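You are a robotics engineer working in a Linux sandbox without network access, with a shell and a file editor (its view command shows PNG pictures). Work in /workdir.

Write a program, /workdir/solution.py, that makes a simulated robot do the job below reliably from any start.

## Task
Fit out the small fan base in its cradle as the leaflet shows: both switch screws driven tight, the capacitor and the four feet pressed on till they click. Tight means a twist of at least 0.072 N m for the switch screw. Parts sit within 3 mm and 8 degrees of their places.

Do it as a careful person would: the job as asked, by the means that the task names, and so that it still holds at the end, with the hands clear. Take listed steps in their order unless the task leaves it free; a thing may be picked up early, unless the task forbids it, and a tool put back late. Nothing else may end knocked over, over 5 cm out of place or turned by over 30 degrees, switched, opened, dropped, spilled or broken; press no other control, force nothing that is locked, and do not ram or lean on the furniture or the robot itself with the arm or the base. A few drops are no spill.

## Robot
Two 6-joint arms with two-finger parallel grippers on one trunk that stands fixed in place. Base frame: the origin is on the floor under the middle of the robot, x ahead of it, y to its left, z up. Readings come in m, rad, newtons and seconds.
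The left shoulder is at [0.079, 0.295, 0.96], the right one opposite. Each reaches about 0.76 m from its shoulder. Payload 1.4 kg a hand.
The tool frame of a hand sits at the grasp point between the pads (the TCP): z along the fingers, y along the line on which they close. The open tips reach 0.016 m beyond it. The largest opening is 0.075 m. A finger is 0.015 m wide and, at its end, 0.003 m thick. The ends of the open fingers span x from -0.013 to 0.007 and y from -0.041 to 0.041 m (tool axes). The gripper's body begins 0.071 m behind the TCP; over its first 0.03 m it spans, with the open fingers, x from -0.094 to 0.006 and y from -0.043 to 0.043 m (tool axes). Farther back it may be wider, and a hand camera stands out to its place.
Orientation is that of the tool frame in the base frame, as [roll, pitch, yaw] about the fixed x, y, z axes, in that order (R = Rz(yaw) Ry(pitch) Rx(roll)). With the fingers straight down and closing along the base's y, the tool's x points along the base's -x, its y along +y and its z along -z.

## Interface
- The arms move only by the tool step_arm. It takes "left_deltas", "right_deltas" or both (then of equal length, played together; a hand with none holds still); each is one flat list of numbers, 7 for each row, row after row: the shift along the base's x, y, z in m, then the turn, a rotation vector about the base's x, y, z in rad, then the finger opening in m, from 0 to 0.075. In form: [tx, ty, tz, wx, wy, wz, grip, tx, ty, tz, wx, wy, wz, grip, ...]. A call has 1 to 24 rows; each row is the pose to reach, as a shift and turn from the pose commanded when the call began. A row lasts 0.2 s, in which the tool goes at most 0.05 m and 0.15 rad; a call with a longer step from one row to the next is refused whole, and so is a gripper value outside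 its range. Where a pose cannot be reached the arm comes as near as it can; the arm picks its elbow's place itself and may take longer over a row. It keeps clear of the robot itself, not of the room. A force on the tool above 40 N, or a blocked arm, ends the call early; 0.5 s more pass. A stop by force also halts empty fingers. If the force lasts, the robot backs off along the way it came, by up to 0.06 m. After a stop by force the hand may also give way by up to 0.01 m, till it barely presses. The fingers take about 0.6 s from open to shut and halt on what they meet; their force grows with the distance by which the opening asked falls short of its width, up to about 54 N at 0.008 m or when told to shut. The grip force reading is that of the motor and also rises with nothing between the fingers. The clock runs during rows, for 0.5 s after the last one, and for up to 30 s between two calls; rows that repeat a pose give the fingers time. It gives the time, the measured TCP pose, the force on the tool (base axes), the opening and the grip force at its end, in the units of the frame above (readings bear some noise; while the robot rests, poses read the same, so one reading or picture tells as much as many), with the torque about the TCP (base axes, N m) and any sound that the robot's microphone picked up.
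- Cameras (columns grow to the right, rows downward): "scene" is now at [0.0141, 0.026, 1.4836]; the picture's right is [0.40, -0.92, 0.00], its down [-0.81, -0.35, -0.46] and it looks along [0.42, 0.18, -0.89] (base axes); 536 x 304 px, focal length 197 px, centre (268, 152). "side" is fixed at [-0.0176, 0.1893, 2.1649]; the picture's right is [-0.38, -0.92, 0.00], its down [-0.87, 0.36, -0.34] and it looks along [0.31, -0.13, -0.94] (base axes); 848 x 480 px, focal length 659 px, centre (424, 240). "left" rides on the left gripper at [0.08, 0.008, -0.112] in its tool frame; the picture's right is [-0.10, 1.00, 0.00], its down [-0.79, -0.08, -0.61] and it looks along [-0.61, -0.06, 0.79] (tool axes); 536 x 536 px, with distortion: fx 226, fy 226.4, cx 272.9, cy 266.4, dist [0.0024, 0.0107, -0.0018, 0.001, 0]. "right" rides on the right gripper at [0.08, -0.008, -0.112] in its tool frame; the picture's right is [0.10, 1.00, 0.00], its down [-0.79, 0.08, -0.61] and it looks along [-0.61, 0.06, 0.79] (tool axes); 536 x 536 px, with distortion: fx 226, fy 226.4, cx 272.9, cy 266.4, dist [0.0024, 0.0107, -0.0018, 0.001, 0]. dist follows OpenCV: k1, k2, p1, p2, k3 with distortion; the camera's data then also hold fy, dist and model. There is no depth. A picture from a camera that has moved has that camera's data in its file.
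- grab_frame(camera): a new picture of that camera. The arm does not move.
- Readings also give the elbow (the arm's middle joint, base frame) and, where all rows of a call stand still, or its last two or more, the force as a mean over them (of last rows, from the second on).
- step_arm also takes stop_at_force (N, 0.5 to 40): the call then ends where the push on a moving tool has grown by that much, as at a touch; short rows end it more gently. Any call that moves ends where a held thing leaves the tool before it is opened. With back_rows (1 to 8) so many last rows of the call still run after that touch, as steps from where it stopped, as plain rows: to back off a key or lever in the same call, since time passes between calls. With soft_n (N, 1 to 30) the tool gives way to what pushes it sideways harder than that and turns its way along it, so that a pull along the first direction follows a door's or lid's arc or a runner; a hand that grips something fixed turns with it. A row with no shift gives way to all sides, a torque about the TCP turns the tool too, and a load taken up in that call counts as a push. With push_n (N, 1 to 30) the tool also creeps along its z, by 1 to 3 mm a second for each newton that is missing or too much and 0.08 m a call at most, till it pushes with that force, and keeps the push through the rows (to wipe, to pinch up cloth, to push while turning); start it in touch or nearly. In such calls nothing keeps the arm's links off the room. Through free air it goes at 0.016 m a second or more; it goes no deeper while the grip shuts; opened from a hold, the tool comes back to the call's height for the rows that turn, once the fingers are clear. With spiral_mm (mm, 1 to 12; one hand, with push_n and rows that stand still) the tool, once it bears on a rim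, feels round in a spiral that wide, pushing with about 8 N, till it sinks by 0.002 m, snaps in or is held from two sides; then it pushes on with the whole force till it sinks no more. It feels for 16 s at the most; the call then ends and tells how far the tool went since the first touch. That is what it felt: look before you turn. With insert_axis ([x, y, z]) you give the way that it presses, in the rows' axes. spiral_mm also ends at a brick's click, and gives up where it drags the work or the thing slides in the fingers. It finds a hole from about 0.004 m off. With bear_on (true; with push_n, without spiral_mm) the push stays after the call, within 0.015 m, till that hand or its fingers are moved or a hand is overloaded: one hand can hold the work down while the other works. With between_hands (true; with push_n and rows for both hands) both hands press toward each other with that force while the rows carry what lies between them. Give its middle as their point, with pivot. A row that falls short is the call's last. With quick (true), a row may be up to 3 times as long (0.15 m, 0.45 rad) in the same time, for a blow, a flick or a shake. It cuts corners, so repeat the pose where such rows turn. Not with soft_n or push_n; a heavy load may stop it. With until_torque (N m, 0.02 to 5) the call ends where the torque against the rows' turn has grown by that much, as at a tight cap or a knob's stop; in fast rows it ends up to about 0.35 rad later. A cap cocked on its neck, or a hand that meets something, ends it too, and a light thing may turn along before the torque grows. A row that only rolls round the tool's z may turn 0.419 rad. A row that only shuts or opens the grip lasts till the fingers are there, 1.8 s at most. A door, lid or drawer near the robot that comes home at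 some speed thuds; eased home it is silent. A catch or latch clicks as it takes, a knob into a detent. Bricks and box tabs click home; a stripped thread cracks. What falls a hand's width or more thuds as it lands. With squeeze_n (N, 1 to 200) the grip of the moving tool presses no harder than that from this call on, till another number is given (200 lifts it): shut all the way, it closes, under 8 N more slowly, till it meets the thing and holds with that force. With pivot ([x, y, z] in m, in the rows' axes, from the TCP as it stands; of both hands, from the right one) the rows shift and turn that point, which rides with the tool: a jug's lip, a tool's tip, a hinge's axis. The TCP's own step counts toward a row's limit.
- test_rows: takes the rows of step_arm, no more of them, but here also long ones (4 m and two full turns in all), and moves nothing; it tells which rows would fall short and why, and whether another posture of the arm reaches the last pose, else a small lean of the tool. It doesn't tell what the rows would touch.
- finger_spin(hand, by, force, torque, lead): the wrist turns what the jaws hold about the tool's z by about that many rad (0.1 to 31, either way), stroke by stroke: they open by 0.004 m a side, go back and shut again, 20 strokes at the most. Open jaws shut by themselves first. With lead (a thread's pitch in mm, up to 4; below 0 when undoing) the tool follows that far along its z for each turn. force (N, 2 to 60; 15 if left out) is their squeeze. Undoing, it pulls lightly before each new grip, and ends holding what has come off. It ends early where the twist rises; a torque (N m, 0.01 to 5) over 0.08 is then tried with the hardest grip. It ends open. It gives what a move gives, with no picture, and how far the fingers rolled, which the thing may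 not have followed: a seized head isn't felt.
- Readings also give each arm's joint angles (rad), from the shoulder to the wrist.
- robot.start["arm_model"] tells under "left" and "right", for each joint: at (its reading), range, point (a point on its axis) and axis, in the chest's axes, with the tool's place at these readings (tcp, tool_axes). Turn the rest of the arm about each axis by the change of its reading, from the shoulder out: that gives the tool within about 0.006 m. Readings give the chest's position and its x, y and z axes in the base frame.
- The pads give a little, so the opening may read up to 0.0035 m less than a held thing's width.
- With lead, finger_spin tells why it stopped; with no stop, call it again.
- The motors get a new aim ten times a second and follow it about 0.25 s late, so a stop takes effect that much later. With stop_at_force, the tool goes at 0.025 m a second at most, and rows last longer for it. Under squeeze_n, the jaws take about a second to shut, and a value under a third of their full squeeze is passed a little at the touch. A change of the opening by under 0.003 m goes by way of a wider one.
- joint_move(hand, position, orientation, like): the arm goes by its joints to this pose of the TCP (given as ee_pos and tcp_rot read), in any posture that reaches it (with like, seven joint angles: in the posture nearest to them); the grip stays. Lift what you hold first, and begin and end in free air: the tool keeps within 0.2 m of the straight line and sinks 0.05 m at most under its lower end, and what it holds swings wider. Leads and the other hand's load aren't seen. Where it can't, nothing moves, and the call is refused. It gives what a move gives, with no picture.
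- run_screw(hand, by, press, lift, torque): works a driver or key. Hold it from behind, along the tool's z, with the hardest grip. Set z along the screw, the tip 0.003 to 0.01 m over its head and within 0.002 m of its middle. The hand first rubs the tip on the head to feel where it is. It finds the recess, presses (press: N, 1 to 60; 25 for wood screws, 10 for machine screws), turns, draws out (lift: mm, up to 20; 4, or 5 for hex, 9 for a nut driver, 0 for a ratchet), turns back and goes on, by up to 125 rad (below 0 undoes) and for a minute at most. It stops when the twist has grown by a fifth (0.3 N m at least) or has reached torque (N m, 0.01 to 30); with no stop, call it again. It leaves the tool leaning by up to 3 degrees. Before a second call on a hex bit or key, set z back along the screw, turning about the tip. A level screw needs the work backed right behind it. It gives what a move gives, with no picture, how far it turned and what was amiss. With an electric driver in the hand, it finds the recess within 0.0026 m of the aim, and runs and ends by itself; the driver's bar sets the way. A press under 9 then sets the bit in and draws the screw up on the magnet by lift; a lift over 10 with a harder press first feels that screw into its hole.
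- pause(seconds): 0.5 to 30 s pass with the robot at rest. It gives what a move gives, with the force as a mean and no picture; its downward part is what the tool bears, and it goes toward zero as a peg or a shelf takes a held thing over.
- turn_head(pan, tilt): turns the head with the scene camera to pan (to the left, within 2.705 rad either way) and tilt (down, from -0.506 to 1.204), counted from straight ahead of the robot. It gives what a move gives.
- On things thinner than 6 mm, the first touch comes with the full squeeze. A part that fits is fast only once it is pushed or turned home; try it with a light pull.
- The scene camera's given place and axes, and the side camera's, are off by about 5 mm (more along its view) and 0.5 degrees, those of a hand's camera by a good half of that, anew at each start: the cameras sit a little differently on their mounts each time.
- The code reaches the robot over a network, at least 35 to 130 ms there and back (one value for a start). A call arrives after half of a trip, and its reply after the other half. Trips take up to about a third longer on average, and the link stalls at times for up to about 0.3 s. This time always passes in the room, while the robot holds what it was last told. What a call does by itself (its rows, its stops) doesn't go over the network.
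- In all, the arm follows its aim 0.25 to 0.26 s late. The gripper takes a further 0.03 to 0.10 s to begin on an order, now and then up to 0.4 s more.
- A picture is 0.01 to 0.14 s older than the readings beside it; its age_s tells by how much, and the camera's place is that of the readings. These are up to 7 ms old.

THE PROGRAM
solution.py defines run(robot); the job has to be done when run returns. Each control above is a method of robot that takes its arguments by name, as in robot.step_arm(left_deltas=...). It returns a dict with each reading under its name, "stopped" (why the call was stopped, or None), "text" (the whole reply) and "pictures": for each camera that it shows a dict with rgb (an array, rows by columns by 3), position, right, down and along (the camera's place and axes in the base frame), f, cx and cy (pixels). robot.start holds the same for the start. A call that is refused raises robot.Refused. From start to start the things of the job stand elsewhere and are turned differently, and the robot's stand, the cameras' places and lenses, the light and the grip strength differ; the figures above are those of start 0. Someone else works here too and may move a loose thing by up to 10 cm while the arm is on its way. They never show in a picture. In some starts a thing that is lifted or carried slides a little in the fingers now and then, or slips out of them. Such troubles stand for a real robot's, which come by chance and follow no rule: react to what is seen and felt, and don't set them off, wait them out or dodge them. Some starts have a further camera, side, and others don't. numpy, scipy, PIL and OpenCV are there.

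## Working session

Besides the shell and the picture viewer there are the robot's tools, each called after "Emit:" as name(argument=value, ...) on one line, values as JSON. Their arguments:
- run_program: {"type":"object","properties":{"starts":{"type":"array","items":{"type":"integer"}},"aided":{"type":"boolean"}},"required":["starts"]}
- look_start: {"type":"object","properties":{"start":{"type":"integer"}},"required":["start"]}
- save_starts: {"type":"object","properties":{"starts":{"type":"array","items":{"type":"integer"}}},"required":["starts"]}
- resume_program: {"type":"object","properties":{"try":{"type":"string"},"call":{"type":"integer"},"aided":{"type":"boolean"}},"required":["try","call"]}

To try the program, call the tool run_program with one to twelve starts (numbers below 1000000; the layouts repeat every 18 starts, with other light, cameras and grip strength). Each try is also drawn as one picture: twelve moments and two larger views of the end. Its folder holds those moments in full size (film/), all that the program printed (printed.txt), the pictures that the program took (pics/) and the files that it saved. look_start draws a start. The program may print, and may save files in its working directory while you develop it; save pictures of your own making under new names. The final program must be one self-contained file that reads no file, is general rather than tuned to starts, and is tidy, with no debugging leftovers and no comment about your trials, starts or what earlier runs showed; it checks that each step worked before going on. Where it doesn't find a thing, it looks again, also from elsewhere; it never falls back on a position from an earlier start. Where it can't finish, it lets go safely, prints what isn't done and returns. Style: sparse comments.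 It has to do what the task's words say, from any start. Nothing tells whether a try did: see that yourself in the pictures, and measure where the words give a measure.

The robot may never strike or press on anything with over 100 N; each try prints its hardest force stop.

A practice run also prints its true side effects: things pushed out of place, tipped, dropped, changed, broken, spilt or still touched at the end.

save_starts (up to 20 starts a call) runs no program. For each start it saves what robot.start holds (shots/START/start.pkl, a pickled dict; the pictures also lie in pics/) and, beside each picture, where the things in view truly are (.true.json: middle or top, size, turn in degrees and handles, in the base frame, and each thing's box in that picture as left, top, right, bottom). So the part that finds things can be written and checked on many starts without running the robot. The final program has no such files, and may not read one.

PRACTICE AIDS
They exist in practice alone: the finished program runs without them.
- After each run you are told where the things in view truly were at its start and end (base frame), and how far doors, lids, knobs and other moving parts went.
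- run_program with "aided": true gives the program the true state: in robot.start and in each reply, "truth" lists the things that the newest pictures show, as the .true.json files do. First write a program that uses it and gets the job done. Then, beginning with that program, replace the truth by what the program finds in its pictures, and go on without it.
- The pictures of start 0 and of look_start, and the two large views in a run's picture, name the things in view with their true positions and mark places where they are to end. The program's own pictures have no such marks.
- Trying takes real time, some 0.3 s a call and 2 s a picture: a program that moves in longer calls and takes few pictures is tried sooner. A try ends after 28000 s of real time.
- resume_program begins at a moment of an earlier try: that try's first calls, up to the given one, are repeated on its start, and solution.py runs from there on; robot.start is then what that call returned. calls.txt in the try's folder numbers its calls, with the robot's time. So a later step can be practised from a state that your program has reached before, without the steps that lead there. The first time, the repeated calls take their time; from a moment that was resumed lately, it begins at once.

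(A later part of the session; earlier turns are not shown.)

```bash
cd /workdir; wc -l src/*.py; cat src/kin.py src/shape.py src/see.py src/parts.py
```

```text
  268 src/arm.py
   31 src/devarm.py
   74 src/devlog.py
  297 src/find.py
   54 src/hand.py
  253 src/handle.py
  138 src/kin.py
   84 src/kinds.py
  115 src/parts.py
  101 src/plan.py
   32 src/screw.py
  160 src/see.py
  107 src/shape.py
  194 src/world.py
 1908 total
import copy
import functools
import itertools
import math

import numpy as np
import cv2
from scipy import ndimage
from scipy.linalg import block_diag
from scipy.spatial import ConvexHull
from scipy.spatial.distance import cdist
from scipy.spatial.transform import Rotation

EX, EY, EZ = np.eye(3)
HANDS = ('left', 'right')


def rot(v):
    return cv2.Rodrigues(np.array(v, float))[0]


def rotvec(R):
    return Rotation.from_matrix(R).as_rotvec()


def pose(R=None, p=(0, 0, 0)):
    T = np.eye(4)
    if R is not None:
        T[:3, :3] = R
    T[:3, 3] = p
    return T


def inv(T):
    return pose(T[:3, :3].T, -T[:3, :3].T @ T[:3, 3])


def apply(T, pts):
    return np.asarray(pts, float) @ T[:3, :3].T + T[:3, 3]


def unit(v):
    v = np.asarray(v, float)
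    return v / (np.linalg.norm(v) + 1e-12)


def wrap(a, period=2 * math.pi):
    return (a + period / 2) % period - period / 2


def yaw_of(T):
    return math.atan2(T[1, 0], T[0, 0])


def flat(x, y, z, yaw=0.0):
    return pose(rot(EZ * yaw), (x, y, z))


def shifted(T, d):
    return pose(T[:3, :3], T[:3, 3] + np.asarray(d, float))


def between(A, B, s):
    return pose(rot(s * rotvec(B[:3, :3] @ A[:3, :3].T)) @ A[:3, :3], A[:3, 3] + s * (B[:3, 3] - A[:3, 3]))


def twist(x):
    return pose(rot(x[3:]), x[:3])


def untwist(T):
    return np.r_[T[:3, 3], rotvec(T[:3, :3])]


def adjoint(T):
    R = T[:3, :3]
    return np.block([[R, np.cross(T[:3, 3], R.T).T], [np.zeros((3, 3)), R]])


class Chain:
    """One arm's joints, unwound to their zero readings, in the base frame."""

    def __init__(self, start, hand):
        m = start['arm_model'][hand]
        keep = [0, 1, 3, 4, 5, 6]
        P = np.array(m['point'], float)[keep]
        A = np.array(m['axis'], float)[keep]
        T = pose(np.array(m['tool_axes'], float).T, m['tcp'])
        for i, a in enumerate(np.array(m['at'])[keep]):
            R = rot(-unit(A[i]) * a)
            M = pose(R, P[i] - R @ P[i])
            P[i + 1:], A[i + 1:], T = apply(M, P[i + 1:]), A[i + 1:] @ R.T, M @ T
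        up = np.array([0, 0, round(start['chest position'][2], 3)])
        self.P, self.A = np.round(P, 3) + up, np.round(A)
        self.home = pose(np.round(T[:3, :3]), np.round(T[:3, 3], 4) + up)
        self.lo, self.hi = np.array(m['range'], float)[keep].T
        self.side = 1 if hand == 'left' else -1
        self.wrist = np.array([self.P[3, 0], self.P[0, 1], self.P[4, 2]])
        self.wrist_in_tool = apply(inv(self.home), self.wrist)

    def frames(self, q):
        M, out = np.eye(4), []
        for p, a, x in zip(self.P, self.A, q):
            R = rot(a * x)
            M = M @ pose(R, p - R @ p)
            out.append(M)
        return out

    def fk(self, q):
        return self.frames(q)[-1] @ self.home

    def jacobian(self, q):
        F = self.frames(q)
        tip = (F[-1] @ self.home)[:3, 3]
        ax = np.array([M[:3, :3] @ a for M, a in zip(F, self.A)])
        at = np.array([apply(M, p) for M, p in zip(F, self.P)])
        return np.vstack([np.cross(ax, tip - at).T, ax.T])

    def ik(self, T):
        """Elbow-up joint angles for tool poses, and the room left to the nearest limit (below 0: out of reach)."""
        R = T[..., :3, :3]
        W = R @ self.wrist_in_tool + T[..., :3, 3] - self.P[0]
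        az = np.arctan2(W[..., 1], W[..., 0])
        cos, sin = np.cos(az)[..., None], np.sin(az)[..., None]
        ahead, aside, up = cos * R[..., 0, :] + sin * R[..., 1, :], cos * R[..., 1, :] - sin * R[..., 0, :], R[..., 2, :]
        pitch = np.arctan2(ahead[..., 2], up[..., 2]) % (2 * math.pi)
        upper, fore = self.P[2] - self.P[1], self.P[3] - self.P[2]
        a, b, c = upper[2], math.hypot(fore[0], fore[2]), self.P[4, 2] - self.P[3, 2]
        r = np.hypot(W[..., 0], W[..., 1]) - (self.P[1, 0] - self.P[0, 0]) - c * np.sin(pitch)
        h = W[..., 2] + self.P[0, 2] - self.P[1, 2] - c * np.cos(pitch)
        d = np.hypot(r, h)
        bend = np.arccos(np.clip((d * d - a * a - b * b) / (2 * a * b), -1, 1))
        shoulder = np.arctan2(r, h) - np.arctan2(b * np.sin(bend), a + b * np.cos(bend))
        elbow = bend - math.atan2(fore[0], fore[2])
        S = (np.cos(pitch)[..., None] * ahead - np.sin(pitch)[..., None] * up) @ self.home[:3, :3].T
        swing = np.arccos(np.clip(-self.side * aside[..., 2], -1, 1))
        q = np.stack([az * self.A[0, 2], shoulder, elbow, pitch - shoulder - elbow, swing, np.arctan2(S[..., 2], S[..., 0])], -1)
        return q, np.minimum(np.minimum(q - self.lo, self.hi - q).min(-1), (a + b - d) * 20)


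# ---------------------------------------------------------------- shapes (dimensions in mm)

MM = 1e-3


def rect(w, d, r=0.0, at=(0, 0)):
    if r <= 0:
        return np.array([[w, -d], [w, d], [-w, d], [-w, -d]]) / 2 + at
    a = np.linspace(0, math.pi / 2, 5)
    arcs = [np.c_[sx * (w / 2 - r) + r * np.cos(a + k * math.pi / 2), sy * (d / 2 - r) + r * np.sin(a + k * math.pi / 2)]
            for k, (sx, sy) in enumerate([(1, 1), (-1, 1), (-1, -1), (1, -1)])]
    return np.vstack(arcs) + at


def disc(d, at=(0, 0), n=16):
    a = np.arange(n) * 2 * math.pi / n
    return np.c_[np.cos(a), np.sin(a)] * d / 2 * 2 / (1 + math.cos(math.pi / n)) + at


class Shape:
    """Convex solids, and points along the edges that a camera can see."""

    def __init__(self, step=2.0, tone=None):
        self.step, self.tone, self.solids, self.faces, self.rows = step, tone, [], [], []

    def edge(self, a, b, n1, n2, outline_only):
        """The face with the normal n1 lies to the left of the way from a to b."""
        k = max(1, round(np.linalg.norm(b - a) / self.step + 0.013))
        for s in (np.arange(k) + 0.5) / k:
            self.rows.append(np.r_[(a + s * (b - a)) * MM, unit(b - a), n1, n2, outline_only])

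    def prism(self, low, z0, z1, high=None, T=None, edges='tbs', solid=True, inward=False):
        """edges: t, b, s for the top, bottom and sides; a capital takes them only where they form an outline."""
        T = np.eye(4) if T is None else T
        high = low if high is None else high
        n = len(low)
        A, B = apply(T, np.c_[low, np.full(n, z0)]), apply(T, np.c_[high, np.full(n, z1)])
        A2, B2, up = np.roll(A, -1, 0), np.roll(B, -1, 0), T[:3, 2]
        N = np.cross(B2 - A, B - A2)
        N *= (-1 if inward else 1) / np.linalg.norm(N, axis=1)[:, None]
        for i in range(n):
            if 't' in edges.lower():
                self.edge(*(B[i], B2[i])[::-1 if inward else 1], up, N[i], 'T' in edges)
            if 'b' in edges.lower():
                self.edge(*(A2[i], A[i])[::-1 if inward else 1], -up, N[i], 'B' in edges)
            if 's' in edges.lower():
                self.edge(A[i], B[i], N[i - 1], N[i], 'S' in edges or N[i - 1] @ N[i] > 0.8)
        if solid:
            normals = np.vstack([N, up, -up])
            self.solids.append(np.c_[normals, np.sum(normals * np.vstack([A, B[0], A[0]]), 1) * MM])
            self.faces.append([np.array([A[i], A2[i], B2[i], B[i]]) * MM for i in range(n)] + [B * MM, A[::-1] * MM])
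        return self

    def mark(self, poly, z, T=None):
        T = np.eye(4) if T is None else T
        A = apply(T, np.c_[poly, np.full(len(poly), z)])
        for a, b in zip(A, np.roll(A, -1, 0)):
            self.edge(b, a, T[:3, 2], T[:3, 2], False)
        return self

    def done(self):
        E = np.array(self.rows).reshape(-1, 13)
        self.P, self.tan, self.n1, self.n2, self.outline = E[:, :3], E[:, 3:6], E[:, 6:9], E[:, 9:12], E[:, 12] > 0
        self.corners = [np.vstack(f[-2:]) for f in self.faces]
        self.hull = np.vstack(self.corners)
        balls = [np.r_[(c.max(0) + c.min(0)) / 2, np.linalg.norm(c - (c.max(0) + c.min(0)) / 2, axis=1).max()] for c in self.corners + [self.hull]]
        self.balls, self.ball = np.array(balls[:-1]), balls[-1]
        pts = np.vstack([self.hull, self.P])
        self.skin = pts[np.unique(np.round(pts / max(0.004, self.ball[3] / 7)), axis=0, return_index=True)[1]]
        return self

    def blocks(self, pts, eye, grow=0.0):
        """Which of the points are hidden from the eye."""
        hid = np.zeros(len(pts), bool)
        ray = eye - pts
        length = np.linalg.norm(ray, axis=1)
        ray = ray / length[:, None]
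        for planes, ball in zip(self.solids, self.balls):
            to = ball[:3] - pts
            along = np.sum(to * ray, 1)
            near = np.nonzero((np.sum(to * to, 1) - np.maximum(along, 0) ** 2 < (ball[3] + 2 * abs(grow)) ** 2) & ~hid)[0]
            if len(near):
                rate = ray[near] @ planes[:, :3].T
                t = (planes[:, 3] + grow - pts[near] @ planes[:, :3].T) / np.where(abs(rate) < 1e-9, 1e-9, rate)
                enter = np.where(rate <= -1e-9, t, 0).max(1).clip(0)
                leave = np.minimum(np.where(rate > -1e-9, t, 9).min(1), length[near])
                hid[near] = leave > enter
        return hid

    def seen(self, eye):
        ray = eye - self.P
        ray /= np.linalg.norm(ray, axis=1)[:, None]
        f1, f2 = np.sum(ray * self.n1, 1), np.sum(ray * self.n2, 1)
        idx = np.nonzero(np.where(self.outline, (f1 > 0) != (f2 > 0), np.maximum(f1, f2) > 0.05))[0]
        return idx[~self.blocks(self.P[idx] + ray[idx] * 4e-4, eye, -5e-5)]

    def depth(self, pts):
        """Signed distance of the points from the solids (never more than the true one)."""
        low, high = self.hull.min(0), self.hull.max(0)
        d = np.linalg.norm(np.maximum(np.maximum(low - pts, pts - high), 0), axis=1)
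        near = d < 0.03
        if near.any():
            close = pts[near].T
            d[near] = np.min([(planes[:, :3] @ close - planes[:, 3:]).max(0) for planes in self.solids], 0)
        return d


# ---------------------------------------------------------------- pictures

class View:
    """A picture, its camera's pose T and the shapes that may hide things in it."""

    def __init__(self, pic):
        self.rgb = pic['rgb']
        self.f = np.array([pic['f'], pic.get('fy', pic['f'])], float)
        self.c = np.array([pic['cx'], pic['cy']], float)
        self.dist = np.array(pic.get('dist', np.zeros(5)), float)
        U, _, V = np.linalg.svd(np.array([pic['right'], pic['down'], pic['along']], float).T)
        self.told = pose(U @ V, pic['position'])
        self.T = self.told.copy()
        self.hiders = []

    def img(self):
        img = cv2.GaussianBlur(self.rgb.astype(np.float32), (0, 0), 0.6)
        return img * np.float32(170 / max(np.percentile(img[::2, ::2], 90), 20))

    def pixels(self, X):
        x, y = (X[:, :2] / np.maximum(X[:, 2:], 1e-3)).clip(-3, 3).T
        k1, k2, p1, p2, k3 = self.dist
        r = x * x + y * y
        g = 1 + r * (k1 + r * (k2 + r * k3))
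        return np.c_[x * g + 2 * p1 * x * y + p2 * (r + 2 * x * x), y * g + p1 * (r + 2 * y * y) + 2 * p2 * x * y] * self.f + self.c

    def project(self, pts):
        return self.pixels(apply(inv(self.T), np.atleast_2d(pts)))

    def rays(self, uv):
        K = np.array([[self.f[0], 0, self.c[0]], [0, self.f[1], self.c[1]], [0, 0, 1]])
        n = cv2.undistortPoints(np.asarray(uv, float).reshape(-1, 1, 2), K, self.dist)[:, 0]
        return np.c_[n, np.ones(len(n))] @ self.T[:3, :3].T

    def on_level(self, uv, z):
        d = self.rays(uv)
        return self.T[:3, 3] + d * ((z - self.T[2, 3]) / np.minimum(d[:, 2], -1e-3))[:, None]

    def inside(self, uv, rim=3):
        h, w = self.rgb.shape[:2]
        return (uv[:, 0] > rim) & (uv[:, 0] < w - 1 - rim) & (uv[:, 1] > rim) & (uv[:, 1] < h - 1 - rim)

    def hidden(self, pts, but=None):
        hid = np.zeros(len(pts), bool)
        for shape, T, grow in self.hiders:
            if T is not but:
                back = inv(T)
                hid |= shape.blocks(apply(back, pts), apply(back, self.T[:3, 3]), grow)
        return hid

    def colours(self, uv):
        uv = np.asarray(uv, np.float32)
        rows = uv.reshape(len(uv), -1, 2)
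        out = cv2.remap(self.img, rows[..., 0], rows[..., 1], cv2.INTER_LINEAR, borderMode=cv2.BORDER_REPLICATE)
        return out.reshape(uv.shape[:-1] + (3,))

    def visible(self, shape, T):
        idx = shape.seen(apply(inv(T), self.T[:3, 3]))
        pts = apply(T, shape.P[idx])
        X = apply(inv(self.T), pts)
        ok = self.inside(self.pixels(X)) & (X[:, 2] > 0.01)
        ok[ok] = ~self.hidden(pts[ok])
        return idx[ok]

    def contour(self, shape, T, idx):
        M = inv(self.T) @ T
        X = apply(M, shape.P[idx])
        uv = self.pixels(X)
        t = self.pixels(X + shape.tan[idx] @ M[:3, :3].T * 1e-4) - uv
        t /= np.linalg.norm(t, axis=1)[:, None] + 1e-12
        facing = np.sum(X * (shape.n1[idx] @ M[:3, :3].T), 1) < 0
        return X, uv, t[:, ::-1] * (-1, 1) * np.where(facing, 1, -1)[:, None]

    def edges(self, uv, n, reach, tone=None):
        """For each point the offset along its normal to the likeliest edge, and that edge's contrast."""
        s = np.arange(-math.ceil(reach * 2) - 2, math.ceil(reach * 2) + 3) * 0.5
        line = uv[:, None] + n[:, None] * s[:, None]
        t = (n[:, ::-1] * (1, -1))[:, None]
        c = (self.colours(line) + self.colours(line + t * 0.8) + self.colours(line - t * 0.8)) / 3
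        fall = c[:, :-2] - c[:, 2:]
        g = np.linalg.norm(fall, axis=2)
        mid, s = g[:, 1:-1], s[2:-2]
        score = np.sqrt(mid) * ((mid >= g[:, :-2]) & (mid > g[:, 2:])) * np.exp(-0.7 * (s / reach) ** 2)
        if tone is not None:
            score *= fall[:, 1:-1] @ tone > 0
        k, i = score.argmax(1), np.arange(len(uv))
        a, b, c = g[i, k], g[i, k + 1], g[i, k + 2]
        return s[k] + 0.25 * (a - c) / np.minimum(a - 2 * b + c, -1e-6), b * (score[i, k] > 0)


class Fit:
    def __init__(self, T, info, share, count, score=0.0):
        self.T, self.info, self.share, self.count, self.score = T, info, share, count, score


def fit_edges(shape, T, views, sigma, reaches=(5, 3, 2, 1.5, 1.5), prior=None):
    """Move a shape onto the pictures' edges. sigma: how far it may stray from the prior, in its own axes."""
    prior = T if prior is None else prior
    shapes = shape if isinstance(shape, list) else [shape] * len(views)
    stiff = np.diag(1 / np.square(sigma)) if np.ndim(sigma) == 1 else sigma
    info, share, count, seen = np.zeros((6, 6)), 0.0, 0, None
    for turn, reach in enumerate(reaches):
        if turn % 2 == 0:
            seen = [v.visible(s, T) for v, s in zip(views, shapes)]
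        J, r, g = [], [], []
        for v, shape, idx in zip(views, shapes, seen):
            if len(idx):
                X, uv, n = v.contour(shape, T, idx)
                off, contrast = v.edges(uv, n, reach, shape.tone)
                m = n * v.f / X[:, 2:]
                m = np.c_[m, -np.sum(m * X[:, :2], 1) / X[:, 2]] @ v.T[:3, :3].T @ T[:3, :3]
                J.append(np.c_[m, np.cross(shape.P[idx], m)])
                r.append(off)
                g.append(contrast)
        if not J:
            return Fit(T, info, 0.0, 0)
        J, r, g = np.vstack(J), np.concatenate(r), np.concatenate(g)
        trust = np.clip((g - 3) / 20, 0, 1)
        x, away = np.zeros(6), untwist(inv(prior) @ T)
        for scale in (0.6 * reach, 0.35 * reach, 0.25 * reach):
            w = trust / (1 + ((r - J @ x) / scale) ** 2) ** 2 / max(0.6, 0.3 * reach) ** 2
            info = J.T @ (J * w[:, None])
            x = np.linalg.solve(info + stiff, J.T @ (w * r) - stiff @ away)
        T = T @ twist(x)
        count = len(r)
        share = float(np.mean((abs(r - J @ x) < 0.8) & (g > 6)))
    away = untwist(inv(prior) @ T)
    return Fit(T, info, share, count, np.sum(trust * np.exp(-((r - J @ x) / 0.7) ** 2) - 0.3) / len(views) - away @ stiff @ away / 4)


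def swing_to_match(shape, T, view, span, rolls=(0.0,)):
    """Turn the camera so that the shape's edges lie on the picture's; the search covers span pixels either way."""
    img = cv2.GaussianBlur(view.img, (0, 0), 1.0)
    gx, gy = cv2.Sobel(img, cv2.CV_32F, 1, 0, scale=0.125), cv2.Sobel(img, cv2.CV_32F, 0, 1, scale=0.125)
    maps = []
    for a in np.arange(8) * math.pi / 8:
        along = np.linalg.norm(gx * math.cos(a) + gy * math.sin(a), axis=2)
        across = np.linalg.norm(gy * math.cos(a) - gx * math.sin(a), axis=2)
        maps.append(cv2.GaussianBlur(np.clip(along - across, 0, 12), (0, 0), 1.2))
    maps = np.pad(np.array(maps), ((0, 0), (1, 1), (1, 1)))
    idx = view.visible(shape, T)
    if len(idx) < 20:
        return view.T
    idx = idx[::max(1, len(idx) // 250)]
    X, uv, n = view.contour(shape, T, idx)
    kind = np.round(np.arctan2(n[:, 1], n[:, 0]) * 8 / math.pi).astype(int) % 8
    aim = unit(X.mean(0))
    a = unit(np.cross(aim, EY))
    steps = np.arange(-span, span + 1, 2.5) / view.f[0]
    best = (-1, None)
    for i, roll in ((i, roll) for i in steps for roll in rolls):
        R = Rotation.from_rotvec(i * a + roll * aim + np.outer(steps, np.cross(aim, a))).as_matrix()
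        px = np.round(view.pixels((X @ R.transpose(0, 2, 1)).reshape(-1, 3))).astype(int).reshape(len(R), -1, 2) + 1
        score = maps[kind, px[..., 1].clip(0, maps.shape[1] - 1), px[..., 0].clip(0, maps.shape[2] - 1)].sum(1)
        if score.max() > best[0]:
            best = score.max(), R[score.argmax()]
    return view.T @ pose(best[1].T)


# ---------------------------------------------------------------- the things of the job

TABLE = 0.74
FLOOR, BOSS, POST, RIM = 39.0, 53.35, 76.75, 80.0
POSTS = [(x, y) for x in (56, -56) for y in (81, -81)]


def base_shape():
    s = Shape(3.0, np.array([-0.8, 1, 1]))
    outer, inner = rect(150, 200, 24.6), rect(144.6, 194.6, 21.9)
    s.prism(outer, 36, RIM, edges='t', solid=False).prism(inner, FLOOR, RIM, edges='t', solid=False, inward=True)
    s.rows = [r for r in s.rows if r[0] < 0.06 or abs(r[1]) > 0.01]
    for k in range(len(outer)):
        s.prism(np.array([inner[k - 1], outer[k - 1], outer[k], inner[k]]), 36, RIM, edges='')
    s.step = 2.0
    for at in POSTS:
        s.prism(disc(14, at), FLOOR, POST, edges='t').mark(disc(6.3, at, 12), POST)
    for y in (-1, 1):
        s.prism(rect(14, 23.1, 3.3, (-34, y * 56.4)), FLOOR, BOSS, edges='t').mark(disc(4.85, (-34, y * 61), 12), BOSS)
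    for y in (-33, -11, 11, 33):
        s.mark(rect(20.35, 16.3, 0, (-34, y)), FLOOR)
    return s.mark(disc(23.35, (44, 0), 24), FLOOR).done()


def holes(s, d, y, z):
    return s.mark(disc(d, (0, y), 12), z).mark(disc(d, (0, -y), 12), z)


def key_shape():
    s = Shape(1.5).prism(rect(20.2, 16.2), 1.5, 12.5, edges='bs').prism(rect(23, 19), 12.5, 14.5)
    return s.prism(rect(13.7, 11.7), 14.5, 26).done()


def switch_shape():
    s = Shape(2).prism(rect(27.3, 91.5), 0.2, 15.6).prism(rect(18.2, 138, 3), 0, 3, edges='tB')
    return holes(holes(s, 5.85, 61, 3), 4.55, 50.5, 3).prism(rect(1.5, 72), 15.6, 22, edges='').done()


def weight_shape():
    return holes(Shape(2).prism(rect(34, 44, 4.2), 0, 18), 5.65, 12, 18).done()


def terminal_shape():
    s = holes(Shape(1.5).prism(rect(15.9, 32, 2.2), 0, 13.8), 4.65, 8, 13.8)
    for at in [(x, y) for x in (-4, 4) for y in (-13, 0, 13)]:
        s.mark(disc(3.55, at, 8), 14.8)
    return s.done()


def grommet_shape():
    s = Shape(1.5).prism(rect(3.3, 13.8), 4, 14.6, edges='ts')
    for x in (-4.15, 4.15):
        s.prism(rect(5, 22, 0, (x, 0)), 0, 14.6)
    s.rows = [r for r in s.rows if abs(r[0]) > 0.00166 or abs(r[1]) > 0.00689]
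    return s.done()


def capacitor_shape():
    s = holes(Shape(2).prism(rect(18, 64, 3.9), 0, 4), 4.6, 27, 4)
    can = disc(24, n=24)
    for side in (-1, 1):
        T = pose(rot(EX * side * math.pi / 2), (0, 0, 14.5))
        s.prism(can, 0, 20, T=T, edges='S').prism(can, 20, 21, disc(22, n=24), T=T, edges='tB')
        for y in (13.5, 16):
            first = len(s.rows)
            s.prism(disc(24.1, n=24), y - 1, y, T=T, edges='t', solid=False)
            for r in s.rows[first:]:
                r[6:9] = r[9:12]
    return s.done()


def turned(step, profile, n=24, smooth=(0, 0)):
    """A round thing from (height, diameter) pairs; between the smooth heights its rings do not show."""
    s, ring = Shape(step), disc(2, n=n)
    for (z0, d0), (z1, d1) in zip(profile, profile[1:]):
        if z1 > z0:
            s.prism(ring * d0 / 2, z0, z1, ring * d1 / 2, edges='S')
    line = np.array([(profile[0][0], 0), *profile, (profile[-1][0], 0)]) * (1, 0.5)
    slopes = [unit(d) for d in np.diff(line, axis=0)]
    for (z, r), below, above in zip(line[1:], slopes, slopes[1:]):
        if below[1] * above[0] > below[0] * above[1] and not smooth[0] < z < smooth[1]:
            for a, b in zip(ring, np.roll(ring, -1, 0)):
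                n1, n2 = (np.r_[unit(a + b) * d[0], -d[1]] for d in (above, below))
                s.edge(np.r_[a * r, z], np.r_[b * r, z], n1, n2, True)
    return s.done()


def plate_shape():
    s = Shape(4).prism(rect(143.2, 193.1, 21), 0, 3.2, edges='TB')
    s.step = 2
    for at in POSTS:
        s.mark(disc(7.5, at, 12), 3.2)
    return s.prism(rect(12, 40), 3.2, 12.4).done()


def cradle_shape():
    s = Shape().prism(rect(186, 238), 0, 8, edges='').prism(rect(140, 190, 20), 8, FLOOR, edges='')
    for k in (-1, 1):
        s.prism(rect(50, 10, 0, (0, k * 107.5)), 8, 54, edges='')
        for y in (-58, 58):
            s.prism(rect(10, 34, 0, (k * 82.5, y)), 8, 54, edges='')
    for x, y, apart, top in ((18, -47, 27, 48), (6, 8, 8, 49), (18, 55, 12, 52), (-34, 0, 50.5, 62)):
        for k in (-1, 1):
            s.prism(rect(4, 4, 0, (x, y + k * apart)), FLOOR, top, edges='')
    return s.done()


BASE, CRADLE = base_shape(), cradle_shape()
DRIVER = turned(2, [(0, 1.2), (4, 5), (60, 5), (60, 13), (68, 18.5), (75, 19.5), (75, 23.4), (127.5, 23.4), (131.6, 15)], 16, (62, 140))
TOOL_BLOCK = Shape(2).prism(rect(60, 60), 0, 46).mark(disc(7, n=10), 46).done()
PARTS_BLOCK = Shape(4).prism(rect(80, 135), 0, 20).done()
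FOOT = turned(1.5, [(0, 6), (11.5, 6), (11.5, 20), (21, 20), (24, 16.5)])
SCREW = turned(1, [(0, 5), (12, 5), (12, 9), (14.3, 9), (16, 7)], 16)
```

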